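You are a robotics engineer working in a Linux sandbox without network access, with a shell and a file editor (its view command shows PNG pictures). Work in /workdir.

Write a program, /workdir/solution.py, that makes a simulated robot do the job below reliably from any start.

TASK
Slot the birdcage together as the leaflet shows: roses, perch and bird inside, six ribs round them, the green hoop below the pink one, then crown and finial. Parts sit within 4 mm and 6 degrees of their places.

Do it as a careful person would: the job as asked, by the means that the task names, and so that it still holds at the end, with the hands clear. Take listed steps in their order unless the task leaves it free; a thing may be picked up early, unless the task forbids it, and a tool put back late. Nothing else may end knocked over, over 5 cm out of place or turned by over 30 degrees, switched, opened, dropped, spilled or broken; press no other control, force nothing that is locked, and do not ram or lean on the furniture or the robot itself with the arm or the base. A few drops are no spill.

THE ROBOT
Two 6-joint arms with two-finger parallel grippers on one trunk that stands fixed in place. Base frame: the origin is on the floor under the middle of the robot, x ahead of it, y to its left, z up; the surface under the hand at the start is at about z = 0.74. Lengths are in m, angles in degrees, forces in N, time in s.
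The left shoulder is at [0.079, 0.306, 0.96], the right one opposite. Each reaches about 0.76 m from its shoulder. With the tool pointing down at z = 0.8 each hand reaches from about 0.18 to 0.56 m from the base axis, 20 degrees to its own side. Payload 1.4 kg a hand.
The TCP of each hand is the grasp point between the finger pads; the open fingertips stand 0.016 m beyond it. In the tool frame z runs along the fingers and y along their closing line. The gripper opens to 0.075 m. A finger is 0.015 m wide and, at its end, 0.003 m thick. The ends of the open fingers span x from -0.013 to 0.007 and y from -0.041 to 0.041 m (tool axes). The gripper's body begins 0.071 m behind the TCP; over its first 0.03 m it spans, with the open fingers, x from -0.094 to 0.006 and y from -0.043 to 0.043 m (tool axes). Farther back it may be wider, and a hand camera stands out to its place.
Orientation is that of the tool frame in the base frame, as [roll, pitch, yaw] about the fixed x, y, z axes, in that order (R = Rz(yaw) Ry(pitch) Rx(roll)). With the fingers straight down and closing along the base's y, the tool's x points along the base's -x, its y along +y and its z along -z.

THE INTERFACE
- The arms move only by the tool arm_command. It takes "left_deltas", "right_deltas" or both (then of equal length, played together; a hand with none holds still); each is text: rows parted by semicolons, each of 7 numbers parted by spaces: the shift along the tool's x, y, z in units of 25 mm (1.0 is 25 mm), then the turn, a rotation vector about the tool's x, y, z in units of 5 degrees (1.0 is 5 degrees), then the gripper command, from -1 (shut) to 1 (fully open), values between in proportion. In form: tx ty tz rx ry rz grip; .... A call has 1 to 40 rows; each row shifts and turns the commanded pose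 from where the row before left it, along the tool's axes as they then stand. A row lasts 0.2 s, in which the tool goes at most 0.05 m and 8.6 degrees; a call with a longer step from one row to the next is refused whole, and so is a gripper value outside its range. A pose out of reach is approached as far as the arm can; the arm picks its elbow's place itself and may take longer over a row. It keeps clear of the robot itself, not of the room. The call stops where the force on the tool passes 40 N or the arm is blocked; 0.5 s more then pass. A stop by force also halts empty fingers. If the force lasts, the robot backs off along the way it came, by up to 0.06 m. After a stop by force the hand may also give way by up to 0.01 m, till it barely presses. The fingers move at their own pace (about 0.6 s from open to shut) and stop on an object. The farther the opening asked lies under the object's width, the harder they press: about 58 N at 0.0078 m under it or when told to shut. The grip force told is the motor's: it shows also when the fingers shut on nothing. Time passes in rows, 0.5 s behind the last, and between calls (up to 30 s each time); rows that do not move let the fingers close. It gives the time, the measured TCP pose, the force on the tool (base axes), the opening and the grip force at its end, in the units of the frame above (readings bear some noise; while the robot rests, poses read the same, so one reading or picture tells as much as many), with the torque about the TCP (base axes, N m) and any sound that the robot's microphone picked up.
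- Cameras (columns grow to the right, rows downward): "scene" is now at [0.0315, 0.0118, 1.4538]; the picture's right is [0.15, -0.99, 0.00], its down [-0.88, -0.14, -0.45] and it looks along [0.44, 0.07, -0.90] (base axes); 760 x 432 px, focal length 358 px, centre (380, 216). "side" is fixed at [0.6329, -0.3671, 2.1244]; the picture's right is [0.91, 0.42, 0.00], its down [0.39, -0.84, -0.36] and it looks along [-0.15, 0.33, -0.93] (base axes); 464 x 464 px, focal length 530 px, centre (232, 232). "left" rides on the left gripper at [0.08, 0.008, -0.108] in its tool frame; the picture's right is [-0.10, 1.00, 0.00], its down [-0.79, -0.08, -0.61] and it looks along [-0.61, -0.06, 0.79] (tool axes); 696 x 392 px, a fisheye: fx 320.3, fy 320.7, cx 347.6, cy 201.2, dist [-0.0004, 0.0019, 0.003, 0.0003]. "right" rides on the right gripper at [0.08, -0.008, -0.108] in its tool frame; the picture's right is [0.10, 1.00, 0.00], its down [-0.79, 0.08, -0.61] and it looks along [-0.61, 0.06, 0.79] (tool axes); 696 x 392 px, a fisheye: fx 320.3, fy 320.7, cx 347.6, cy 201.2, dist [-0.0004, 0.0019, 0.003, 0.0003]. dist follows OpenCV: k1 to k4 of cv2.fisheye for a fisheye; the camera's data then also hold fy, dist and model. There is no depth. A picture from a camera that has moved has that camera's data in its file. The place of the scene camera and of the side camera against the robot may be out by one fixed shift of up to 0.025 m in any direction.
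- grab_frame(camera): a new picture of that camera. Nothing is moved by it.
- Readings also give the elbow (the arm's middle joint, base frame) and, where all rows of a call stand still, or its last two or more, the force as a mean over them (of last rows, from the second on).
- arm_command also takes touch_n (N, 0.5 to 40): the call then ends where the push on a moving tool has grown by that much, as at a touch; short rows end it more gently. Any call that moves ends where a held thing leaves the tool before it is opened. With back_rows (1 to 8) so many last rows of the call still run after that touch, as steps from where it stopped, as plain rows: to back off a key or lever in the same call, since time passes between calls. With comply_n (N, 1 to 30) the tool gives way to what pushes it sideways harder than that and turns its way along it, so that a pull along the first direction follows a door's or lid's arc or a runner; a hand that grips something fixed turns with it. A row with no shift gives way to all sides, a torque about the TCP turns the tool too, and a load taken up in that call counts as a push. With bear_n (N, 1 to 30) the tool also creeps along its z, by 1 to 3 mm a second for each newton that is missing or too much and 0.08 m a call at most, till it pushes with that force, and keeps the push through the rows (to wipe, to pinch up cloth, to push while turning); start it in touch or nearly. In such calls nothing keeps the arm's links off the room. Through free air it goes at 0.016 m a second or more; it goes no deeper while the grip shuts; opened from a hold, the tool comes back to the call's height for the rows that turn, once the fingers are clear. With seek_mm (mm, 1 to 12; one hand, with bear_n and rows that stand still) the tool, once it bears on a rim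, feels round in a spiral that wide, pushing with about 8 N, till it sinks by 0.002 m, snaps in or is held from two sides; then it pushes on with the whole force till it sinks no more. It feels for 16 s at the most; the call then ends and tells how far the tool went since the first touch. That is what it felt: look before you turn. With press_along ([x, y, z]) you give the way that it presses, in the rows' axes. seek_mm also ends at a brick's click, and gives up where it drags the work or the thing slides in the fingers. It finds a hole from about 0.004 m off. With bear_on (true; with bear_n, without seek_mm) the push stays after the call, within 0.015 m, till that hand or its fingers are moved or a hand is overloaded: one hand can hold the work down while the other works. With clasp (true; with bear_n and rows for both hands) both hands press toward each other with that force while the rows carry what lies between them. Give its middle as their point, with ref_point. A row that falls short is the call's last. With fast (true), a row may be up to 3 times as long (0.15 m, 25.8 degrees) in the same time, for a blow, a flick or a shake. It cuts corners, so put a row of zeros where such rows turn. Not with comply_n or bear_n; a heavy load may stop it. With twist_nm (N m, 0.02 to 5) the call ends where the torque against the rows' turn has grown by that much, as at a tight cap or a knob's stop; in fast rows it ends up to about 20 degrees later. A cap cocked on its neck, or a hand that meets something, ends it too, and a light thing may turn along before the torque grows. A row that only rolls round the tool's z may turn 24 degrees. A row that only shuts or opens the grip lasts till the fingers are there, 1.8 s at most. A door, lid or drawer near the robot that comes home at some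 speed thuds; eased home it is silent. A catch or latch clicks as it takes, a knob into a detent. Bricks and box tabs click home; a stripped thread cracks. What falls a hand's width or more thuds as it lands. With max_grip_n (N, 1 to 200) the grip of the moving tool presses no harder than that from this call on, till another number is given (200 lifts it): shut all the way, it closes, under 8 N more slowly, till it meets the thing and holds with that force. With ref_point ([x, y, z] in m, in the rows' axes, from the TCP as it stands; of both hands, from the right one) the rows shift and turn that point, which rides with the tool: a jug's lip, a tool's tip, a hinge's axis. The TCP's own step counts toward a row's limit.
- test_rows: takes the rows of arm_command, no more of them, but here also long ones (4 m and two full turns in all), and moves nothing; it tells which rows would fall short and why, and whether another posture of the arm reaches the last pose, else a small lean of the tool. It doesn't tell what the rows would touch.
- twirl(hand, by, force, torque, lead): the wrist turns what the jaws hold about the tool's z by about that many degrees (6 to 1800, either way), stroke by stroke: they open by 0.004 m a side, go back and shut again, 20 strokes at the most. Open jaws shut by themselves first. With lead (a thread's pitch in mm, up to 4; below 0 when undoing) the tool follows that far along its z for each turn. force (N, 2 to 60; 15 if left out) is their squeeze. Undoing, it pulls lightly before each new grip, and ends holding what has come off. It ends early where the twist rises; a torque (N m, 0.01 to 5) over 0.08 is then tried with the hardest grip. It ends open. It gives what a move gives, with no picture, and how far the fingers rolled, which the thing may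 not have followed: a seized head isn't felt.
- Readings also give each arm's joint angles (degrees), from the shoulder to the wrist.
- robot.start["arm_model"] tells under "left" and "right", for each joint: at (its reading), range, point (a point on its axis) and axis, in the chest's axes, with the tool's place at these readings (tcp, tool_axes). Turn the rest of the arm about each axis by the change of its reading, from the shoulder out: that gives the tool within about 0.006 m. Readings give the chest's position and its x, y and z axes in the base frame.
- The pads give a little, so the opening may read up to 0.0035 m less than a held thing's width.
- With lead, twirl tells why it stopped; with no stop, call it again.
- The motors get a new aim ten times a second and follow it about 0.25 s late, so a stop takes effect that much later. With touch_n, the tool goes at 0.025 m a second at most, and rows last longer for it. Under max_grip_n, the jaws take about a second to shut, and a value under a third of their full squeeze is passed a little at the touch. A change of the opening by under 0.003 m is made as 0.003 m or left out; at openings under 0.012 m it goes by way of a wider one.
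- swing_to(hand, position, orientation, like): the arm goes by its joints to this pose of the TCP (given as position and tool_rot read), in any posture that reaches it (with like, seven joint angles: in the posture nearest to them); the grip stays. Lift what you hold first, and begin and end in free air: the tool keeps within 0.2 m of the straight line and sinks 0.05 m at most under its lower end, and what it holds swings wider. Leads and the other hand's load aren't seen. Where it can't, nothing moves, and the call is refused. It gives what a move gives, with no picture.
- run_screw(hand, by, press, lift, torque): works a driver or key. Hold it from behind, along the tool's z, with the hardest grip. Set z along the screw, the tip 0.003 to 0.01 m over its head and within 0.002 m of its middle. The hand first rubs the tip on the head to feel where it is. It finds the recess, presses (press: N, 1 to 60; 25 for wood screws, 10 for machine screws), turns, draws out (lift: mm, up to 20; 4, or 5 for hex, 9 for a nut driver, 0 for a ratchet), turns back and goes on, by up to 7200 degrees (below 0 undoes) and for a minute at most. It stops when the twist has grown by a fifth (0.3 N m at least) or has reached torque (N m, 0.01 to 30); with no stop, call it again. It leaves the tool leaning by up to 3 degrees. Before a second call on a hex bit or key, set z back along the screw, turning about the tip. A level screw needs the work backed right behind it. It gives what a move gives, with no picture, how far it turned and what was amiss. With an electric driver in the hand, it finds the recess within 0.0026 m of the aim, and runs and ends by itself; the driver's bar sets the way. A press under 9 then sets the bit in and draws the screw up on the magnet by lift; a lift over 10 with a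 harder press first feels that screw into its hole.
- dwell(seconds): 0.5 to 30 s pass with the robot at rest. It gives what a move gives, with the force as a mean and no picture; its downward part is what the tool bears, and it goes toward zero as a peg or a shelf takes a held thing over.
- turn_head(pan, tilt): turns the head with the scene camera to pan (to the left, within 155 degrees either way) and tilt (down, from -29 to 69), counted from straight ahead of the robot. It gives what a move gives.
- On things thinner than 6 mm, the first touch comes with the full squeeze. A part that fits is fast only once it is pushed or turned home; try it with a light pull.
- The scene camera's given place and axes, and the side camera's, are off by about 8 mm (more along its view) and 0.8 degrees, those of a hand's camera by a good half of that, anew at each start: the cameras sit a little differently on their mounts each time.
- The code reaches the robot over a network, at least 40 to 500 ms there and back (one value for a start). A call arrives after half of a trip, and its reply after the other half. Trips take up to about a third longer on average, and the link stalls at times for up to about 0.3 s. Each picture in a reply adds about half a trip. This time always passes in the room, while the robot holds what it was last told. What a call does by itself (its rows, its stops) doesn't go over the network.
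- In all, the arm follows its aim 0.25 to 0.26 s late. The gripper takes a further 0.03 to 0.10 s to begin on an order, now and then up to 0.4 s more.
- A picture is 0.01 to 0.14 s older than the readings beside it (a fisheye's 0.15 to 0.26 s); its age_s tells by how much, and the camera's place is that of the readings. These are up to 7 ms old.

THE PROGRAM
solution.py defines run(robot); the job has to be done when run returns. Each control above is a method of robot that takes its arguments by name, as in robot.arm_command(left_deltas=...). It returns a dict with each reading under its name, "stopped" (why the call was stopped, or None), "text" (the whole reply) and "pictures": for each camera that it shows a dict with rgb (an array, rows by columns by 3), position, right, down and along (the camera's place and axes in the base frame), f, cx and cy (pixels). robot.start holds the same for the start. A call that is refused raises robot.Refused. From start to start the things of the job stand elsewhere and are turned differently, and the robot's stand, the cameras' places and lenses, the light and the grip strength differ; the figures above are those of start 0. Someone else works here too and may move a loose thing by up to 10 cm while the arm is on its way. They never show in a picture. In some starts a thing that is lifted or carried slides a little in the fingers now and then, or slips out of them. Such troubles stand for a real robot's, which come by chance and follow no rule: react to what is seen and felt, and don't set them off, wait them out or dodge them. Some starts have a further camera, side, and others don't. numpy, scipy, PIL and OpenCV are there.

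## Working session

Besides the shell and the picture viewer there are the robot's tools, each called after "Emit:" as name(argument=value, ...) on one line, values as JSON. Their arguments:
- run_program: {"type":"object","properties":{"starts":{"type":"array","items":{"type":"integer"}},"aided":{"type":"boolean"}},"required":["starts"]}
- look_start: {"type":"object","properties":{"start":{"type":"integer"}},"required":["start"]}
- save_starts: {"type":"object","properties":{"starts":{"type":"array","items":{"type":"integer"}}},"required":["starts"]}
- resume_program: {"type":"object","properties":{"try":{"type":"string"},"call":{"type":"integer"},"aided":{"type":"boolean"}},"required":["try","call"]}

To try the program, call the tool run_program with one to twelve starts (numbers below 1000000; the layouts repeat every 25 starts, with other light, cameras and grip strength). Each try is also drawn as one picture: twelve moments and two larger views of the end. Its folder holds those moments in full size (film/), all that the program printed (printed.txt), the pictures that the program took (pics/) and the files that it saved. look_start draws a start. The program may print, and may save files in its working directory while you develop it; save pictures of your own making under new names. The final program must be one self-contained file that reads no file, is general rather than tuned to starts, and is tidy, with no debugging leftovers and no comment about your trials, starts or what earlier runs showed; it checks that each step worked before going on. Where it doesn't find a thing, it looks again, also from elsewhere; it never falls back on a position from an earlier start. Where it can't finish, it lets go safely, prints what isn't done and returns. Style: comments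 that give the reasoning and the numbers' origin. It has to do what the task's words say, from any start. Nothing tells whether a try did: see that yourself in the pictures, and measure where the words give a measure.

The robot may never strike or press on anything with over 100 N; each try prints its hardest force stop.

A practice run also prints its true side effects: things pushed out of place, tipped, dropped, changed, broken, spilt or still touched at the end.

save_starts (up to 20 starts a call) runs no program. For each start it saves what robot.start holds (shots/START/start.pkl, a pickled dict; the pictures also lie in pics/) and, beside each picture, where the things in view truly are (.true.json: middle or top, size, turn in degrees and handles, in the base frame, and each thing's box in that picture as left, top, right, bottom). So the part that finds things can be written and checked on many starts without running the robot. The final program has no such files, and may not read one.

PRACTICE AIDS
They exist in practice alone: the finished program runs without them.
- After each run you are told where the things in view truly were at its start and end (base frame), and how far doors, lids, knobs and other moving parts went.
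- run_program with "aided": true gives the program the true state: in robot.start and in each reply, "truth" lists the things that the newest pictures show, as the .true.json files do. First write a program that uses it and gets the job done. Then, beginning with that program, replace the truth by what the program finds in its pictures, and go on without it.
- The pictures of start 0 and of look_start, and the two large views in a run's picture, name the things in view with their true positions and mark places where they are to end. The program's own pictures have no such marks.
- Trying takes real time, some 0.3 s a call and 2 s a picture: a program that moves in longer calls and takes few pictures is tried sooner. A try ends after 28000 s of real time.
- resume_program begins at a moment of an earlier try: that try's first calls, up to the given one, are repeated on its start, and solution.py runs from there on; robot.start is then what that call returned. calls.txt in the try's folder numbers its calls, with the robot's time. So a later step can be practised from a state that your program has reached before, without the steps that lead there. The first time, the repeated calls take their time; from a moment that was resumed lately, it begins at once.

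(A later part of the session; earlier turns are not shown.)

```bash
cd /workdir && cat src/h_rig.py src/f_fit.py
```

```text
# ----------------------------------------------------------------------------------------------
# The robot, seen from the board: true poses go in and come out, rows and readings stay in here.
# ----------------------------------------------------------------------------------------------

class Trouble(Exception):
    """A step did not work out; the caller looks again and tries anew."""


class Rig:
    def __init__(self, robot):
        self.robot, self.reply = robot, robot.start
        first = {name: View(robot.start["pictures"][name]) for name in ("scene", *HANDS)}
        self.white = dict.fromkeys(first, np.float32([180, 180, 180]))
        self.mount, self.finger_views = dict(MOUNT), {hand: [] for hand in HANDS}
        self.board, places = find_board(first.values()), []
        for name, view in first.items():
            self._balance(name, view)
            view.T = inverse(self.board) @ view.told
            fit = locate_camera(view, spread_of(20, 2.5))
            if fit.support > 0.62:
                places.append(step_between(self.board, view.told @ inverse(fit.T)) * [1, 1, 0, 0, 0, 1])
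        self.board = nudged(self.board, np.median(places or [np.zeros(6)], 0))
        self.error = {hand: ArmError(hand, self.reading(hand)) for hand in HANDS}
        self.aim = {hand: self.reading(hand) for hand in HANDS}     # where the rows are thought to have sent the tool
        self.asked = dict.fromkeys(HANDS, WIDEST)                   # the opening that the rows ask for
        self.first_views = [self._from_hand(hand, first[hand], ()) for hand in HANDS] + [self._from_head(first["scene"], ())]

    def reading(self, hand):
        R = Rotation.from_euler("xyz", self.reply[hand + "_tool_rot"], degrees=True).as_matrix()
        return pose(R, np.array(self.reply[hand + "_position"]) * 1000)

    def opening(self, hand):
        return self.reply[hand + "_grip_width"] * 1000

    def tool(self, hand):
        return inverse(self.board) @ self.error[hand].true_pose(self.reading(hand))[0]

    def balls(self, hand):
        centres, radii = arm_balls(hand, self.board, self.tool(hand)[None], self.opening(hand))
        return centres[0], radii

    def look(self, camera, things=()):
        """A new picture, located against the board. things are what may hide the board's marks."""
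        view = View(self.robot.grab_frame(camera=camera)["pictures"][camera])
        return self._from_hand(camera, view, things) if camera in HANDS else self._from_head(view, things)

    def _balance(self, camera, view):
        white = white_of(view)
        self.white[camera] = self.white[camera] if white is None else white
        view.balanced = view.rgb / self.white[camera]

    def _mark_arms(self, view, hands):
        view.screens = [(gripper_solid(round(self.opening(hand))), self.tool(hand)) for hand in HANDS]
        view.screens.append((BEAM, inverse(self.board)))
        centres, radii = map(np.concatenate, zip(*map(self.balls, hands)))
        view.arms = centres[radii > 20], radii[radii > 20] + 5

    def _from_head(self, view, things):
        self._balance("scene", view)
        self._mark_arms(view, HANDS)
        view.T = inverse(self.board) @ view.told
        fit = locate_camera(view, spread_of(20, 2.5), things)
        view.T, view.located = fit.T, fit.support > LOCATED
        return view

    def _expect(self, hand, view):
        self._mark_arms(view, [OTHER[hand]])
        view.tool = self.tool(hand)
        view.T = view.tool @ self.mount[hand]

    def doubt(self, hand, point):
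        """The covariance of the tool's pose, for steps about a point."""
        covariance = spread_turned(self.error[hand].true_pose(self.reading(hand))[1], self.board[:3, :3].T)
        return spread_at(covariance, point - self.tool(hand)[:3, 3])

    def _from_hand(self, hand, view, things):
        """Finds where a hand's picture was taken from, and learns the arm's error from that."""
        self._balance(hand, view)
        view.opening = self.opening(hand)
        if len(self.finger_views[hand]) < 4 and self.asked[hand] > 30:
            self.finger_views[hand].append(view)
            self.mount[hand] = find_mount(hand, self.finger_views[hand])[0]
        self._expect(hand, view)
        # The second, wider try is for a board that has been nudged.
        for leeway in (spread_of(2, 0.3), spread_of(12, 1.5)):
            fit = locate_camera(view, 2 * self.doubt(hand, view.T[:3, 3]) + leeway, things)
            view.located = fit.support > LOCATED and fit.count > 80
            if view.located:
                found = fit.T @ inverse(self.mount[hand])
                noise = spread_at(0.3 * fit.covariance, (found - fit.T)[:3, 3]) + spread_of(0.1, 0.03)
                # What the arm's own error can't account for is put down to the board, which lies loose on the table.
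                surprise, doubt = step_between(found, view.tool), self.doubt(hand, view.tool[:3, 3]) + noise
                if np.linalg.norm(surprise[:2]) > 3 + 3 * np.sqrt(np.trace(doubt[:2, :2])):
                    self.board = self.board @ nudged(np.eye(4), surprise * [1, 1, 0, 0, 0, 1], found[:3, 3])
                self.correct(hand, view, found, noise)
                break
        return view

    def correct(self, hand, view, found, noise):
        """Takes in where the tool was found to be, and sets the picture that it has just taken right by that."""
        self.error[hand].learn(self.reading(hand), self.board @ found, spread_turned(noise, self.board[:3, :3]))
        self._expect(hand, view)

    def send(self, hand, aims, pace=40.0, opening=None, pressing=False, **options):
        """Plays rows through these poses, which are readings, at pace mm a row (one for all, or one each); then sets
        the jaws to opening. Returns why the robot stopped, or None."""
        def size(A, B, mm):
            change = step_between(A, B)
            return max(np.linalg.norm(change[:3]) / mm, np.linalg.norm(change[3:]) / min(8.0, mm / 3))

        stops = [self.aim[hand]]
        for aim, after, mm in zip(aims, [*aims[1:], None], np.broadcast_to(pace, len(aims))):
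            if after is None or size(stops[-1], after, mm) > 1:
                change, count = step_between(stops[-1], aim), int(size(stops[-1], aim, mm)) + 1
                stops += [nudged(stops[-1], change * k / count) for k in range(1, count + 1)]
        rows = [(B, inverse(A) @ B, self.asked[hand]) for A, B in zip(stops, stops[1:])]
        if opening is not None and (opening != self.asked[hand] or not rows):
            rows.append((stops[-1], np.eye(4), opening))
        for first in range(0, len(rows), 40):
            part = rows[first:first + 40]
            text = "; ".join("%.4f " * 6 % (*S[:3, 3] / 25, *turn_of(S[:3, :3]) / 5) + "%.3f" % (2 * jaws / WIDEST - 1)
                             for _, S, jaws in part)
            self.reply = self.robot.arm_command(**{hand + "_deltas": text}, **options)
            stopped, read, error = self.reply["stopped"], self.reading(hand), self.error[hand]
            if stopped:
                self.aim[hand] = read
                error.moved_to(read)
                return stopped
            for aim, _, _ in part[:-1]:
                if abs(joints_for(hand, aim)[0][0] - error.last_joints[0]) > 0.5:
                    error.moved_to(aim)
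            error.moved_to(read)
            self.aim[hand], _, self.asked[hand] = part[-1]
            if not pressing:
                # A free tool comes to rest a millimetre off its aim, now here, now there; a larger miss means
                # that the aim wasn't where it was thought to be.
                miss = step_between(self.aim[hand], read)
                self.aim[hand] = nudged(self.aim[hand], miss * (1.0 if np.abs(miss).max() > 3 else 0.6))
        return None

    def follow(self, hand, way, **options):
        return self.send(hand, [self.error[hand].reading_for(self.board @ T) for T in way], **options)

    def move(self, hand, goal, pace=12.0, **options):
        return self.follow(hand, straight(self.tool(hand), goal), pace=pace, **options)

    def shift(self, hand, *offsets, pace=12.0, **options):
        """Straight moves to these offsets from the present aim, so that nothing else is asked of the joints."""
        return self.send(hand, [shifted(self.aim[hand], self.board[:3, :3] @ by) for by in offsets], pace=pace, **options)

    def settle(self, hand, goal, within, point=np.zeros(3), tries=3):
        """Sends the tool to goal again till a point that rides with it is within so many mm, height counting half."""
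        for _ in range(tries):
            if np.linalg.norm((carry(goal, point) - carry(self.tool(hand), point)) * [1, 1, 0.5]) < within:
                return
            if self.move(hand, goal):
                raise Trouble("the %s hand was stopped" % hand)

    def set_jaws(self, hand, opening, force=200):
        return self.send(hand, [], opening=opening, pressing=True, max_grip_n=force)
# ----------------------------------------------------------------------------------------------
# Fitting a shape's outline to the edges in one or more pictures
# ----------------------------------------------------------------------------------------------

def likeness(rgb, colour):
    """From 0 to 1: how well white-balanced colours go with an entry (or array of entries) of COLOURS."""
    log, entry = np.log(np.maximum(rgb, 0) + 0.04), COLOUR_TABLE[colour]
    light = np.log(np.maximum(rgb.mean(-1), 0) + 0.04)
    off = (((log[..., 0] - log[..., 1] - entry[..., 0]) / entry[..., 2]) ** 2
           + ((log[..., 2] - log[..., 1] - entry[..., 1]) / entry[..., 3]) ** 2
           + ((light - np.clip(light, entry[..., 4], entry[..., 5])) / 0.2) ** 2)
    return np.exp(-0.5 * np.maximum(off - 1, 0))


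def behind_balls(eye, rays, distance, balls):
    offsets = np.reshape(balls[0], (-1, 3)) - eye
    along = rays @ offsets.T
    return ((np.sum(offsets ** 2, 1) - along ** 2 < np.square(balls[1])) & (along > balls[1])
            & (along < np.reshape(distance, (-1, 1)))).any(1)


def in_sight(eye, points, screens, balls, slack=1.0):
    rays, distance = unit(points - eye), np.linalg.norm(points - eye, axis=1)
    free = ~behind_balls(eye, rays, distance, balls)
    for solid, T in screens:
        free[free] = solid.cast(T, eye, rays[free])[0] > distance[free] - slack
    return free


def unhidden(view, points, screens, slack=1.0):
    """Which points the camera sees past the arms and the given (solid, pose) pairs."""
    free = view.shows(view.pixels(points))
    free[free] = in_sight(view.T[:3, 3], points[free], screens, view.arms, slack)
    return free


def outline(solid, T, view, screens=(), pitch=2.0):
    """Visible outline points about pitch pixels apart: place, outward direction, colour inside, roughness."""
    eye = view.T[:3, 3]
    local_eye = (eye - T[:3, 3]) @ T[:3, :3]
    points, outward, colours = [], [], []
    for corners, middle, colour in zip(solid.corners, solid.middles, solid.colours):
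        sight, offsets = unit(middle - local_eye), corners - local_eye
        right = unit(np.array([sight[1] - 0.3 * sight[2], 0.5 * sight[2] - sight[0], 0.3 * sight[0] - 0.5 * sight[1]]))
        flat = offsets @ np.array([right, np.cross(sight, right)]).T / np.maximum(offsets @ sight, 1)[:, None] * view.f[0]
        loop = cv2.convexHull(flat.astype(np.float32), returnPoints=False)[:, 0]
        loop = np.r_[loop, loop[0]]
        way = np.r_[0, np.cumsum(np.linalg.norm(np.diff(flat[loop], axis=0), axis=1) + 1e-9)]
        stops = np.arange(min(pitch, way[-1]) / 2, way[-1], pitch)
        k = np.searchsorted(way, stops) - 1
        edges = corners[loop[k + 1]] - corners[loop[k]]
        found = corners[loop[k]] + edges * ((stops - way[k]) / (way[k + 1] - way[k]))[:, None]
        points.append(found)
        outward.append(np.cross(edges, found - local_eye))
        colours.append(np.full(len(found), colour))
    local, colours = np.vstack(points), np.concatenate(colours)
    points, outward = carry(T, local), unit(np.vstack(outward)) @ T[:3, :3].T
    distance = np.linalg.norm(points - eye, axis=1)
    pixel = (distance / view.f[0])[:, None] * outward
    keep = solid.cast(T, eye, unit(points + 1.0 * pixel - eye))[1] != colours
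    reach, inside = solid.cast(T, eye, unit(points[keep] - 1.0 * pixel[keep] - eye))
    keep[keep] = (inside == colours[keep]) & (reach > distance[keep] - 0.6 * solid.radius - 3)
    for side in (-2, 2):
        keep[keep] = unhidden(view, points[keep] + side * pixel[keep], screens)
    return points[keep], outward[keep], colours[keep], solid.rough(local[keep])


GRID_LINE = -1      # in place of a colour: a thin light line on the mat rather than an edge


def edge_strength(line, colours):
    """Along rows of colours half a pixel apart: a signal that peaks at edges, and each place's worth as one."""
    inside, outside = (line[:, :-8] + line[:, 1:-7]) / 2, (line[:, 8:] + line[:, 7:-1]) / 2
    change, tint = line[:, 6:-2] + line[:, 5:-3] - line[:, 3:-5] - line[:, 2:-6], unit(inside + outside + 0.05)
    size = np.sqrt(np.sum(change ** 2, -1) + 3 * np.sum(np.cross(change, tint) ** 2, -1))
    # Thin lines and shadows leave the tint alike on both sides, so tint counts more than brightness.
    jump = outside - inside
    contrast = np.sqrt(np.sum(jump ** 2, -1) + 12 * np.sum(np.cross(jump, tint) ** 2, -1))
    contrast /= np.linalg.norm(inside + outside, axis=-1) / 2 + 0.15
    weight = (contrast ** 2 / (contrast ** 2 + 0.2 ** 2) * (0.15 + 0.85 * likeness(inside, colours[:, None]))
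              * (1 - 0.5 * likeness(outside, colours[:, None])))
    return size, weight


def line_strength(line):
    light = np.log(line.sum(-1) + 0.1)
    ridge = (light[:, 3:-5] + light[:, 4:-4] + light[:, 5:-3]) / 3 - (light[:, :-8] + light[:, 8:]) / 2
    sides = np.minimum(*(likeness(side, COLOUR_NAMES.index("mat")) for side in (line[:, :-8], line[:, 8:])))
    return ridge, sides * np.maximum(ridge, 0) ** 2 / (ridge ** 2 + 0.035 ** 2)


def edge_candidates(view, pixels, normals, colours, reach):
    """The four likeliest edges on each search line: offsets (px) and weights from 0 to 1."""
    step = 0.5
    offsets = np.arange(-reach - 3, reach + 3.01, step)
    spots, along = pixels[:, None] + offsets[:, None] * normals[:, None], normals[:, None, ::-1] * [1, -1]
    if colours[0] == GRID_LINE:
        size, weight = line_strength(sum(sample(view.balanced, spots + k * along) for k in (-2.4, -0.8, 0.8, 2.4)) / 4)
    else:
        size, weight = edge_strength(sum(sample(view.balanced, spots + k * along) for k in (-0.5, 0.5)) / 2, colours)
    before, here, after = size[:, :-2], size[:, 1:-1], size[:, 2:]
    weight = weight[:, 1:-1] * ((here > before) & (here >= after))
    places = offsets[5:-5] + step * np.clip((before - after) / np.minimum(2 * (before + after - 2 * here), -1e-9), -1, 1)
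    best = np.argsort(-weight, 1)[:, :4]
    return np.take_along_axis(places, best, 1), np.take_along_axis(weight, best, 1)


Fit = collections.namedtuple("Fit", "T covariance support count")


def fit_edges(outlines, guess, covariance, rounds=4, tries=1500):
    """The pose near guess whose outlines lie best on edges. outlines(T) gives (view, outline) pairs.

    covariance is the guess's, for a step about its origin. support is the share of the outline that found its edge."""
    dice, prior = np.random.default_rng(1), np.linalg.inv(covariance)
    T, spread = guess, covariance
    for round_ in range(rounds):
        J, places, weights, blur = [], [], [], []
        for view, (points, outward, colours, rough) in outlines(T):
            if len(points):
                pixels = view.pixels(points)
                normals = view.pixels(points + 0.1 * outward) - pixels
                scale = np.linalg.norm(normals, axis=1) * 10
                J.append(np.c_[outward, np.radians(np.cross(points - T[:3, 3], outward))] * scale[:, None])
                reach = int(np.clip(2.5 * np.sqrt(np.sum(J[-1] @ spread * J[-1], 1).max()) + 3, 4, 40))
                found = edge_candidates(view, pixels, unit(normals), colours, reach)
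                places.append(found[0]), weights.append(found[1]), blur.append(rough * scale)
        if sum(map(len, J)) < 12:
            return Fit(guess, covariance, 0.0, 0)
        J, places, weights, blur = np.vstack(J), np.vstack(places), np.vstack(weights), np.concatenate(blur)
        home, x = step_between(T, guess), np.zeros(6)
        # Neighbouring points err together: about ten of them count as one measurement.
        worth = 0.1
        if round_ < rounds - 2:
            some = slice(None, None, len(J) // 150 + 1)
            cloud = spread
            for width in (2.5, 1.8, 1.3):
                steps = np.vstack([x, x + dice.standard_normal((tries, 6)) @ np.linalg.cholesky(cloud).T])
                miss = ((steps @ J[some].T)[..., None] - places[some]).astype(np.float32)
                score = (weights[some] * np.exp(-0.5 * miss ** 2 / (width ** 2 + blur[some, None] ** 2))).max(2).mean(1)
                score = 3 * worth * len(J) * score - 0.5 * np.sum((steps - home) @ prior * (steps - home), 1)
                top = steps[np.argsort(-score)[:25]]
                x, cloud = top[0], (top - top[0]).T @ (top - top[0]) / len(top) + 0.003 * spread
        for width in (1.5, 1.5, 1.0, 1.0, 0.8, 0.8):
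            variance = (width ** 2 + blur ** 2)[:, None]
            miss = places - (J @ x)[:, None]
            match = weights * np.exp(-0.5 * miss ** 2 / variance)
            share = worth * match / (match.sum(1, keepdims=True) + 0.12) / (0.4 ** 2 + blur[:, None] ** 2)
            H = (J.T * share.sum(1)) @ J + prior
            x = x + np.linalg.solve(H, J.T @ (share * miss).sum(1) + prior @ (home - x))
        T, spread = nudged(T, x), 0.12 * spread + 4 * np.linalg.inv(H)
    support = np.minimum(1.6 * (weights * np.exp(-0.5 * miss ** 2 / (1.2 ** 2 + blur[:, None] ** 2))).max(1), 1)
    return Fit(T, np.linalg.inv(H), support.mean(), len(J))


def fit_solid(solid, guess, covariance, views, screens=(), **options):
    """Each view brings its own fingers as screens; further screens are whatever else may stand in the way."""
    pitch = 2.0 if solid.radius < 50 else 3.5
    return fit_edges(lambda T: [(v, outline(solid, T, v, [*v.screens, *screens], pitch)) for v in views],
                     guess, covariance, **options)


def board_marks():
    """Points 1 mm apart on the board's sharp edges and grid lines: place, tangent, outward direction, colour."""
    marks = []

    def line(a, b, colour):
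        a, b = np.array(a, float), np.array(b, float)
        count = int(np.linalg.norm(b - a))
        marks.append(np.c_[a + (np.arange(count)[:, None] + 0.5) / count * (b - a),
                           np.tile(np.r_[unit(b - a), np.cross(unit(b - a), Z), colour], (count, 1))])

    def box(sides, z, colour, T=np.eye(4)):
        corners = carry(T, [(sides[i], sides[j], z) for i, j in ((0, 2), (1, 2), (1, 3), (0, 3), (0, 2))])
        for a, b in zip(corners, corners[1:]):
            line(a, b, COLOUR_NAMES.index(colour))

    def circle(centre, radius, colour):
        out = heading(np.arange(0, 360, 57.3 / radius))
        marks.append(np.c_[centre + radius * out, np.cross(Z, out), out, np.full(len(out), COLOUR_NAMES.index(colour))])

    box(MAT, 0, "mat"), box(RACK, RACK_TOP, "wood"), box(STRIP, STRIP_TOP, "wood")
    circle(Z * FLOOR_TOP, FLOOR_RADIUS, "white"), circle(Z * FLOOR_TOP, 3.55, "hole")
    for angle in (60, -60, 180):
        circle(heading(angle) * ROSE_RADIUS + Z * FLOOR_TOP, 2.6, "hole")
    for angle in range(30, 360, 60):
        box((SLOT_RADIUS - 8.1, SLOT_RADIUS + 8.1, -2, 2), FLOOR_TOP, "hole", pose(turn(Z * angle)))
    for x in np.arange(GRID[0], GRID[1] + 1, CELL):
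        line((x, GRID[2], 0), (x, GRID[3], 0), GRID_LINE)
    for y in np.arange(GRID[2], GRID[3] + 1, CELL):
        line((GRID[0], y, 0), (GRID[1], y, 0), GRID_LINE)
    marks = np.vstack(marks)
    return marks[:, :3], marks[:, 3:6], marks[:, 6:9], marks[:, 9].astype(int)


MARKS = board_marks()
LOCATED = 0.58          # a true fit of the board has a support of 0.65 to 0.95, one that is a cell off about 0.5


def locate_camera(view, covariance, screens=()):
    """Fits the board into a picture taken from about view.T. Returns a Fit of the camera's pose."""
    points, tangents, outward, colours = MARKS
    eye, pixels = view.T[:3, 3], view.pixels(points)
    across = unit(np.cross(tangents, points - eye))
    squeeze = np.sum(across * outward, 1)
    across *= np.sign(squeeze)[:, None]
    scale = view.f[0] / np.linalg.norm(points - eye, axis=1)
    # Thinned out evenly in the picture; the floor's holes count most, as they are what the parts go into.
    pitch = np.select([colours == GRID_LINE, colours == COLOUR_NAMES.index("hole")], [9.0, 1.5], 5.0)
    way = np.cumsum(np.minimum(np.linalg.norm(view.pixels(points + tangents) - pixels, axis=1) / pitch, 1))
    keep = (np.diff(np.floor(way), prepend=0) > 0) & view.shows(pixels, 6)
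    keep &= np.abs(squeeze) * scale * np.select([colours == GRID_LINE, pitch < 2], [CELL / 7, 4.6 / 2.5], 10) > 1
    keep[keep] = unhidden(view, points[keep] + 0.3 * Z, [(FIXTURES, np.eye(4)), *view.screens, *screens], 3)

    def outlines(*groups):
        return lambda T: [(view, (carry(T, points[g]), across[g] @ T[:3, :3].T, colours[g], rough + np.zeros(g.sum())))
                          for g, rough in groups]

    holes = pitch < 2
    edges, lines = [(keep & ~holes & (colours != GRID_LINE), 0.6), (keep & holes, 0.1)], [(keep & (colours == GRID_LINE), 0)]
    # The edges say which cell of the grid it is; the grid then gives the fine fit.
    covariance, T = spread_at(covariance, -eye), np.eye(4)
    if np.trace(covariance[:3, :3]) > 3 * 3.0 ** 2:
        coarse = fit_edges(outlines(*edges), T, covariance, 4)
        T, covariance = coarse.T, np.linalg.inv(np.linalg.inv(12 * coarse.covariance) + np.linalg.inv(covariance))
    fit = fit_edges(outlines(*edges, *lines), T, covariance, 3, 600)
    return Fit(inverse(fit.T) @ view.T, spread_at(fit.covariance, eye), fit.support, fit.count)


# Where the hand cameras are meant to sit, as the start's data give it. Each is really some mm off.
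MOUNT = {"left": pose(turn([-28.47, -31.37, 91.74]), [79.9, 7.7, -107.6]),
         "right": pose(turn([-30.55, -27.71, 81.08]), [79.9, -7.7, -107.6])}


def find_mount(hand, views):
    """The camera's true place on the gripper, from the outline of the open fingers in its own pictures."""
    def finger_edges(view, T):
        z, low = np.arange(15, -48, -1.0), np.arange(15, -20, -0.7)
        thick, back = np.interp(-z, -FINGER[:, 0], FINGER[:, 2]), np.interp(low, [-20, -10, 0, 8, 16],
                                                                            [-31.8, -25.6, -19.2, -12.6, -5.4])
        points, outward = [], []
        for side in (-1, 1):
            for curve, out in ((np.c_[0 * z + FINGER_FRONT, side * (view.opening / 2 + thick), z], side * Y),
                               (np.c_[back, 0 * low + side * view.opening / 2, low], -side * Y)):
                curve = carry(T, curve)
                across = unit(np.cross(np.gradient(curve, axis=0), curve - view.T[:3, 3]))
                points.append(curve), outward.append(across * np.sign(across @ out)[:, None])
        points = np.vstack(points)
        return points, np.vstack(outward), np.full(len(points), COLOUR_NAMES.index("dark")), np.zeros(len(points))

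    views = [copy.copy(view) for view in views]
    for view in views:
        view.T = MOUNT[hand]
    fit = fit_edges(lambda T: [(v, finger_edges(v, T)) for v in views], np.eye(4),
                    spread_at(spread_of(4.5, 0.3), -MOUNT[hand][:3, 3]), 5)
    return inverse(fit.T) @ MOUNT[hand], fit.support
```

```bash
cd /workdir && cat src/e_shapes.py src/j_find.py
```

```text
# ----------------------------------------------------------------------------------------------
# Shapes. Everything is a union of convex pieces, which serves for outlines, for what hides what, and
# for clearance. Sizes come from close pictures taken against the mat's grid. A part's origin is the
# point where it sits when it is in its place, z up.
# ----------------------------------------------------------------------------------------------

# Colours after white balance, as log(red/green), log(blue/green), their spreads, and a range of log brightness.
COLOURS = {
    "white": (0.00, 0.03, 0.10, 0.10, -1.2, 0.6),
    "dark": (0.00, 0.00, 0.15, 0.15, -3.0, -1.0),
    "hole": (0.00, 0.00, 0.15, 0.15, -3.0, -0.6),
    "mat": (-0.36, -0.11, 0.10, 0.08, -1.9, -0.3),
    "gold": (0.22, -0.70, 0.16, 0.25, -1.6, 0.4),
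    "wood": (0.15, -0.22, 0.14, 0.16, -1.6, 0.4),
    "orange": (0.35, -0.60, 0.20, 0.30, -1.5, 0.3),
    "blue": (-0.45, 0.30, 0.22, 0.14, -1.6, 0.3),
    "rose": (0.48, 0.25, 0.22, 0.14, -2.2, 0.3),
    "stem": (-0.10, -0.35, 0.18, 0.20, -2.8, -0.9),
    "pink": (0.33, 0.08, 0.13, 0.07, -1.5, 0.4),
    "green": (-0.22, -0.26, 0.10, 0.09, -1.5, 0.4),
}
COLOUR_NAMES = list(COLOURS)
COLOUR_TABLE = np.array(list(COLOURS.values()), np.float32)


class Solid:
    """pieces: (corner points, colour). rough(points) tells by how many mm the real outline may stray."""

    def __init__(self, pieces, rough=None):
        hulls = [ConvexHull(corners) for corners, _ in pieces]
        self.corners = [h.points[h.vertices] for h in hulls]
        self.planes = [np.unique(h.equations.round(5), axis=0) for h in hulls]
        self.colours = np.array([COLOUR_NAMES.index(colour) for _, colour in pieces])
        self.middles = np.array([(c.min(0) + c.max(0)) / 2 for c in self.corners])
        self.radii = np.array([np.linalg.norm(c - m, axis=1).max() for c, m in zip(self.corners, self.middles)])
        self.all_corners = np.vstack(self.corners)
        self.middle = (self.all_corners.min(0) + self.all_corners.max(0)) / 2
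        self.radius = np.linalg.norm(self.all_corners - self.middle, axis=1).max()
        self.rough = rough or (lambda points: np.zeros(len(points)))
        self._triangles = np.vstack([h.points[h.simplices] for h in hulls])
        self._skins = {}

    def skin(self, spacing=2.5):
        """Points on the surface, about one to a cube of that size."""
        if spacing not in self._skins:
            sides = self._triangles[:, 1:] - self._triangles[:, :1]
            area = np.linalg.norm(np.cross(sides[:, 0], sides[:, 1]), axis=1) / 2
            dice = np.random.default_rng(0)
            which = dice.choice(len(area), int(6 * area.sum() / spacing ** 2), p=area / area.sum())
            points = np.einsum("nk,nkj->nj", dice.dirichlet((1, 1, 1), len(which)), self._triangles[which])
            self._skins[spacing] = points[np.unique(np.round(points / spacing), axis=0, return_index=True)[1]]
        return self._skins[spacing]

    def cast(self, T, eye, rays):
        """How far each ray goes till it meets the solid at pose T, and the colour that it meets (-1: none)."""
        eye, rays = (eye - T[:3, 3]) @ T[:3, :3], rays @ T[:3, :3]
        distance, colour = np.full(len(rays), np.inf), np.full(len(rays), -1)
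        if not np.any(np.sum((self.middle - eye) ** 2) - (rays @ (self.middle - eye)) ** 2 < self.radius ** 2):
            return distance, colour
        offsets = self.middles - eye
        along = rays @ offsets.T
        near = (np.sum(offsets ** 2, 1) - along ** 2 < self.radii ** 2) & (along > -self.radii)
        for k in np.nonzero(near.any(0))[0]:
            those, planes = np.nonzero(near[:, k])[0], self.planes[k]
            slope = rays[those] @ planes[:, :3].T
            at = -(planes[:, :3] @ eye + planes[:, 3]) / np.where(slope == 0, 1e-12, slope)
            enters, leaves = np.where(slope < 0, at, 0).max(1), np.where(slope >= 0, at, np.inf).min(1)
            hit = (enters < leaves) & (enters < distance[those])
            distance[those[hit]], colour[those[hit]] = enters[hit], self.colours[k]
        return distance, colour


def lathe(profile, sides=20):
    """Corners of a body of revolution; profile is (z, radius) pairs. The polygon has the circle's mean radius."""
    ring = heading(np.arange(sides) * 360 / sides) * (1 + (np.pi / sides) ** 2 / 3)
    return np.vstack([ring * r + Z * z for z, r in profile])


def block(x, y, z):
    return np.array(list(itertools.product(x, y, z)), float)


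def egg(centre, radii, pitch=0.0):
    ball = lathe([(np.sin(a), np.cos(a)) for a in np.radians(np.arange(-80, 81, 20))], 16) * 1.01
    return ball * radii @ turn(-Y * pitch).T + centre


def peg(radius, length, colour="wood"):
    return lathe([(-length, 0.5 * radius), (0.25 * radius - length, 0.85 * radius),
                  (0.6 * radius - length, radius), (0.5, radius)], 12), colour


def make_rose():
    return Solid([peg(2.25, 8, "stem"), (lathe([(0, 6.1), (2, 6.1), (5, 4.8), (7, 4.8)]), "stem"),
                  (lathe([(7, 5.5), (9.5, 8.8), (13, 11.6), (16.5, 13.2), (20, 10.5), (24, 5.5)]), "rose")],
                 rough=lambda p: np.interp(p[:, 2], [6, 13], [0, 1.5]))


def make_perch():
    return Solid([peg(3.5, 10), (lathe([(0, 9), (3.5, 9), (6.5, 6)]), "gold"),
                  (lathe([(6, 6), (18, 6.8), (37, 5.8)]), "gold"), (lathe([(37, 5.8), (42, 8), (51, 8)]), "gold")])


def make_bird():
    tail = np.vstack([block([-13], [-4.5, 4.5], [11, 13.5]), block([-26], [-6, 6], [17, 19.5])])
    beak = lathe([(0, 2.2), (6.5, 0.3)], 8) @ turn(Y * 90).T + [19.5, 0, 26]
    return Solid([peg(2.5, 8), (lathe([(0, 6), (5, 5)]), "gold"), (egg([1, 0, 14], [17, 10, 11], 20), "blue"),
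                  (egg([13.5, 0, 26.7], [7.2, 7.2, 7.2]), "blue"), (beak, "orange"), (tail, "blue"),
                  (egg([-2, 8.8, 15], [13, 2.2, 6], 10), "blue"), (egg([-2, -8.8, 15], [13, 2.2, 6], 10), "blue")])


def make_finial():
    return Solid([peg(2.5, 8), (lathe([(0, 6.5), (2, 6.5), (5, 3.5)]), "white"),
                  (lathe([(5, 3.5), (8, 6), (12, 7.7), (15, 8), (19, 7.4), (24, 5.2), (28, 2.5)]), "white"),
                  (lathe([(28, 2.5), (29.5, 3.6), (32, 0.6)], 12), "white")])


def make_crown():
    return Solid([(lathe([(0, 27.5), (11, 27.5), (15, 25), (18.5, 18), (20.5, 9), (21, 3)], 36), "gold")])


# A rib, as rungs from its outer to its inner edge: (distance from the cage's axis, height over the floor).
RIB_RUNGS = np.array([
    [66, -18, 50, -18], [66, 0, 50, 0], [72, 0, 44.2, 0], [72, 2.5, 44.2, 2.5], [72, 7, 52.7, 7], [72, 25, 54.7, 25],
    [72, 35, 55, 35], [66, 35, 55, 35], [66, 42, 55.2, 42], [66, 70, 52.7, 70], [66, 87, 51.3, 87],
    [60, 87, 51.3, 87], [60, 105, 50.7, 105], [57.7, 119, 48.7, 117], [51.5, 131, 43.7, 127],
    [42, 142, 33.7, 137], [30.7, 149.5, 21.7, 143], [30.7, 155, 11, 144.5], [20.2, 155, 11, 155],
    [20.2, 161, 11, 161], [17.7, 164.7, 11, 165]])
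RIB_THICKNESS = 4


def make_rib():
    """The origin is the middle of the tab at the shoulder; x points out of the cage."""
    pieces = []
    for low, high in zip(RIB_RUNGS, RIB_RUNGS[1:]):
        if (low[1::2] != high[1::2]).any():
            quad = np.r_[low, high].reshape(4, 2)
            pieces.append(([(r - SLOT_RADIUS, side * RIB_THICKNESS / 2, z) for r, z in quad for side in (-1, 1)], "white"))
    return Solid(pieces)


def make_hoop(inner, colour):
    """A flat ring 6 mm thick with a scalloped rim and two tabs along x."""
    pieces = [([heading(a + b) * r + Z * z for b in (-5, 5) for r in (inner + 0.15, inner + 10.5) for z in (0, 6)], colour)
              for a in range(0, 360, 10)]
    pieces += [(block([side * (inner + 8), side * (inner + 35)], [-7, 7], [0, 6]), colour) for side in (-1, 1)]
    return Solid(pieces, rough=lambda p: 1.0 * (np.abs(np.hypot(p[:, 0], p[:, 1]) - inner - 10.5) < 2))


GREEN_INNER, PINK_INNER = 66.5, 60.5
SOLIDS = {"rose": make_rose(), "perch": make_perch(), "bird": make_bird(), "rib": make_rib(),
          "green hoop": make_hoop(GREEN_INNER, "green"), "pink hoop": make_hoop(PINK_INNER, "pink"),
          "crown": make_crown(), "finial": make_finial()}

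FIXTURES = Solid([(lathe([(0, FLOOR_RADIUS), (FLOOR_TOP, FLOOR_RADIUS)], 48), "white"),
                  (lathe([(0, FLOOR_RADIUS + 4), (5, FLOOR_RADIUS + 4)], 48), "white")]
                 + [(block(box[:2], box[2:], [0, top]), "wood") for box, top in BATTENS])

# A finger in the tool's frame, from its tip back: z, x of its back edge, thickness. Its front edge is at x = 6.
FINGER = np.array([[16, -5.4, 2.4], [8, -12.6, 3.85], [0, -19.2, 5.3], [-10, -26, 7], [-20, -37, 10.9],
                   [-33, -54, 16.3], [-48, -95, 22.6], [-66, -95, 28]])
FINGER_FRONT, WIDEST = 6, 75


@functools.lru_cache(64)
def gripper_solid(opening):
    pieces = [(block([-90, 5], [-48, 48], [-88, -62]), "dark"),
              (lathe([(-200, 29), (-88, 29)], 10) - X * 44, "dark")]
    for side in (-1, 1):
        for rows in (FINGER[:4], FINGER[3:6], FINGER[5:]):
            pieces.append(([(x, side * (opening / 2 + y), z) for z, back, thick in rows
                            for x in (FINGER_FRONT, back) for y in (0, thick)], "dark"))
    return Solid(pieces)
# ----------------------------------------------------------------------------------------------
# Finding loose parts: patches of a part's colour, then every way that it can lie, then its outline
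# ----------------------------------------------------------------------------------------------

MAIN_COLOUR = {"rose": "rose", "perch": "gold", "bird": "blue", "rib": "white", "green hoop": "green",
               "pink hoop": "pink", "crown": "gold", "finial": "white"}

# The turns in which each shape comes to rest on a level top. The bird's round body lets it roll a long way over.
RESTS = {"rose": [Y * 0, Y * 61, Y * 145], "perch": [Y * 91, Y * 180], "finial": [Y * 0, Y * 90], "crown": [Y * 0, Y * 180],
         "bird": [X * side * roll for side in (-1, 1) for roll in (76, 90, 105, 120, 135)] + [Y * -46, Y * -160],
         "rib": [X * -90, X * 90], "green hoop": [Y * 0], "pink hoop": [Y * 0]}
PEG_DEPTH = {"rose": 8, "perch": 10, "bird": 8, "finial": 8}

Sighting = collections.namedtuple("Sighting", "score T covariance")
CONVINCING = 0.62       # a part in plain view scores 0.7 to 0.9, a patch that only has its colour under 0.6


def evidence(view, pixels, colours, known, depth=0.0):
    """For each colour, from 0 to 1: how far these pixels show it rather than what is known to be there.

    Where something known stands nearer than depth, or an arm is in the way, nothing can be told: 0.4."""
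    eye, rays, rgb = view.T[:3, 3], view.rays(pixels), sample(view.balanced, pixels)
    ground = view.on_level(pixels, 0)
    expected = np.where(in_box(ground, MAT), COLOUR_NAMES.index("mat"), COLOUR_NAMES.index("wood"))
    nearest = np.full(len(rays), np.inf)
    for solid, T in [*known, *view.screens]:
        distance, colour = solid.cast(T, eye, rays)
        expected, nearest = np.where(distance < nearest, colour, expected), np.minimum(distance, nearest)
    blind = (nearest < depth) | ~view.shows(pixels) | behind_balls(eye, rays, np.inf, view.arms)
    usual = likeness(rgb, expected)
    return [np.where(blind, 0.4, (likeness(rgb, c) + 0.04) / (likeness(rgb, c) + usual + 0.16)) for c in colours]


def patches(view, kind, known):
    """The middles of the patches on the table that have a part's colour and about its size, largest first."""
    solid, colour = SOLIDS[kind], COLOUR_NAMES.index(MAIN_COLOUR[kind])
    v, u = np.nonzero(likeness(cv2.GaussianBlur(view.balanced, (0, 0), 0.8), colour) > 0.4)
    ground = view.on_level(np.c_[u, v], 10)
    keep = in_box(ground, (TABLE_FRONT - 30, LEAFLET_FRONT, -650, 650))
    keep[keep] = evidence(view, np.c_[u, v][keep], [colour], known)[0] > 0.6
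    mask = np.zeros((view.height, view.width), np.uint8)
    mask[v[keep], u[keep]] = 1
    mask = cv2.morphologyEx(cv2.morphologyEx(mask, cv2.MORPH_OPEN, np.ones((2, 2))), cv2.MORPH_CLOSE, np.ones((5, 5)))
    _, _, stats, middles = cv2.connectedComponentsWithStats(mask)
    mm = np.linalg.norm(view.on_level(middles[1:], 10) - view.T[:3, 3], axis=1) / view.f[0]
    share = stats[1:, 4] * mm ** 2 / (len(solid.skin()) * 2.5 ** 2 / 5)       # a shape shows about a fifth of its skin
    fits = (share > 0.15) & (share < 6) & (mm < 2.6) & (stats[1:, 4] > 12)
    return middles[1:][fits][np.argsort(-share[fits])]


def rest_poses(kind, view, pixel):
    """Every way in which a part can lie with its middle seen at this pixel, and whether the ground there is level."""
    solid, eye, ray = SOLIDS[kind], view.T[:3, 3], view.rays(pixel)
    large, level = solid.radius > 50, 0.0
    for _ in range(2):
        spot = view.on_level(pixel, level + (3 if large else 12))
        around = support_under(spot + solid.radius * np.outer([0.3, 0.6, 0.9], heading(np.arange(0, 360, 10))).reshape(-1, 3))
        level = np.percentile(around, 96 if large else 50)
    poses = []
    for rest in RESTS[kind]:
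        standing = kind in ROUND and rest[1] % 180 == 0
        height = -((solid.all_corners - solid.middle) @ turn(rest)[2]).min()
        middle = eye + ray * (level + height - eye[2]) / ray[2]
        for yaw in range(0, 1 if standing else 180 if "hoop" in kind else 360, 6 if large else 15):
            R = turn(Z * yaw) @ turn(rest)
            poses.append(pose(R, middle - R @ solid.middle))
    return np.array(poses), np.ptp(around) == 0


def in_holes(kind, view, pixel):
    """The poses of a part that stands with its peg in one of the strip's holes and is seen at this pixel."""
    holes = [hole for hole in STRIP_HOLES if kind in PEG_DEPTH
             and np.linalg.norm(view.on_level(pixel, STRIP_TOP + SOLIDS[kind].middle[2]) - hole - SOLIDS[kind].middle) < 14]
    return [pose(turn(Z * yaw), hole) for hole in holes for yaw in range(0, 1 if kind in ROUND else 360, 15)]


class Cutout:
    """The evidence round one pixel on a coarse raster, against which a part's filled outline is scored."""

    def __init__(self, view, kind, pixel, known):
        self.view, self.solid, self.pixel = view, SOLIDS[kind], pixel
        distance = np.linalg.norm(view.on_level(pixel, 10) - view.T[:3, 3])
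        cell = 2.0 if self.solid.radius > 50 else 1.2                          # mm
        self.step, self.half = cell * view.f[0] / distance, int(1.3 * self.solid.radius / cell) + 5
        self.slack, self.weight = int(0.6 * self.solid.radius / cell), 1 / distance
        grid = np.mgrid[-self.half - self.slack:self.half + self.slack + 1, -self.half - self.slack:self.half + self.slack + 1]
        self.main = COLOUR_NAMES.index(MAIN_COLOUR[kind])
        self.colours = sorted(set(self.solid.colours))
        maps = evidence(view, pixel + self.step * grid[::-1].reshape(2, -1).T, self.colours, known, distance - 25)
        self.maps = {c: m.reshape(grid[0].shape).astype(np.float32) for c, m in zip(self.colours, maps)}

    def score(self, T, slide=True):
        """How well the part at T covers the evidence, 0 to 1, and T slid along the ground to where it does so best."""
        solid, size = self.solid, 2 * self.half + 1
        spots = (self.view.pixels(carry(T, solid.all_corners)) - self.pixel) / self.step + self.half
        pieces = np.split(np.int32(spots * 8), np.cumsum([len(c) for c in solid.corners])[:-1])
        label = np.zeros((size, size), np.uint8)
        for k in np.argsort(-np.linalg.norm(carry(T, solid.middles) - self.view.T[:3, 3], axis=1)):
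            cv2.fillConvexPoly(label, cv2.convexHull(pieces[k]), int(solid.colours[k]) + 1, shift=3)
        rim = (cv2.dilate(label, np.ones((7, 7), np.uint8)) > 0) & (label == 0)
        i = j = self.slack
        if slide:
            stencil = np.float32(label == self.main + 1) - 0.5 * np.float32(rim)
            j, i = cv2.minMaxLoc(cv2.matchTemplate(self.maps[self.main], stencil, cv2.TM_CCORR))[3]
        maps = {c: m[i:i + size, j:j + size] for c, m in self.maps.items()}
        # The small pieces of another colour tell which way a part points, so they count double.
        weights = {c: (label == c + 1) * (1 if c == self.main else 2) for c in self.colours}
        score = (sum(np.sum(weights[c] * maps[c]) for c in self.colours)
                 / (sum(map(np.sum, weights.values())) + np.sum(np.maximum(maps[self.main][rim] - 0.3, 0)) + 1))
        height = carry(T, solid.middle)[2]
        there = self.view.on_level(self.pixel + self.step * np.array([[j - self.slack, i - self.slack], [0, 0]]), height)
        return score, shifted(T, there[0] - there[1])


def about_middle(solid, T, mm, degrees):
    """A covariance given about a part's middle, told about its origin."""
    return spread_at(spread_of(mm, degrees), -T[:3, :3] @ solid.middle)


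def seen_by(views, point):
    return [view for view in views if unhidden(view, point[None], view.screens, 25)[0]]


def sight_at(views, kind, pixel, known, hunches=()):
    """The likeliest pose of a part at a pixel of the first view, judged in all. hunches: poses it is thought to have."""
    solid, view = SOLIDS[kind], views[0]
    cutout, (poses, level) = Cutout(view, kind, pixel, known), rest_poses(kind, view, pixel)
    trials = [(*cutout.score(T), 0.5 if level else 3.0) for T in poses]
    trials += [(*cutout.score(T, False), 0.3) for T in in_holes(kind, view, pixel)]
    trials = [t for t in sorted(trials, key=lambda t: -t[0])[:24] if t[0] > 0.3]
    if not trials and not hunches:
        return Sighting(0.0, None, None)
    middle = carry(hunches[0] if hunches else trials[0][1], solid.middle)
    others = [Cutout(v, kind, v.pixels(middle), known) for v in seen_by(views[1:], middle)[:2]]

    def joint(score, T):
        return np.average([score] + [c.score(T, False)[0] for c in others], weights=[c.weight for c in (cutout, *others)])

    chosen = []
    for _, T, give in sorted(trials, key=lambda t: -joint(*t[:2])):
        if len(chosen) < 4 and all(difference(kind, T, U)[1] > 25 or g != give for U, g in chosen):
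            chosen.append((T, give))
    found = []
    for T, give in [*chosen, *((T, 1.0) for T in hunches)]:
        tip = 8 if kind == "bird" or give > 1 else 2.5
        fit = fit_solid(solid, T, about_middle(solid, T, [3, 3, give], [tip, tip, 8]),
                        [c.view for c in (cutout, *others)], known, tries=500)
        found.append(Sighting((fit.support + joint(cutout.score(fit.T, False)[0], fit.T)) / 2, fit.T, fit.covariance))
    return max(found, key=lambda s: s.score)


def sightings(views, kind, known, wanted):
    """Up to so many parts of a kind that the views show and that aren't among the known things."""
    spots = [(np.linalg.norm(view.on_level(pixel, 10) - view.T[:3, 3]), k, pixel)
             for k, view in enumerate(views) for pixel in patches(view, kind, known)[:6]]
    found = []
    for _, k, pixel in sorted(spots, key=lambda s: s[0]):
        middles = [carry(s.T, SOLIDS[kind].middle) for s in found]
        if any(np.linalg.norm(views[k].on_level(pixel, m[2]) - m) < SOLIDS[kind].radius for m in middles):
            continue
        sighting = sight_at([views[k], *views[:k], *views[k + 1:]], kind, pixel, known)
        if sighting.score > CONVINCING and all(difference(kind, sighting.T, s.T)[0] > 15 for s in found):
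            found.append(sighting)
        if sum(s.score > CONVINCING + 0.15 for s in found) >= wanted:
            break
    return sorted(found, key=lambda s: -s.score)[:wanted]


def difference(kind, A, B):
    """How many mm and degrees lie between two poses of a part, not counting turns that leave it the same."""
    middle = SOLIDS[kind].middle
    apart = np.linalg.norm(carry(A, middle) - carry(B, middle))
    if kind in ROUND:
        return apart, angle_between(A[:3, 2], B[:3, 2])
    return apart, min(np.linalg.norm(step_between(A, B @ twin)[3:]) for twin in twins(kind))
```

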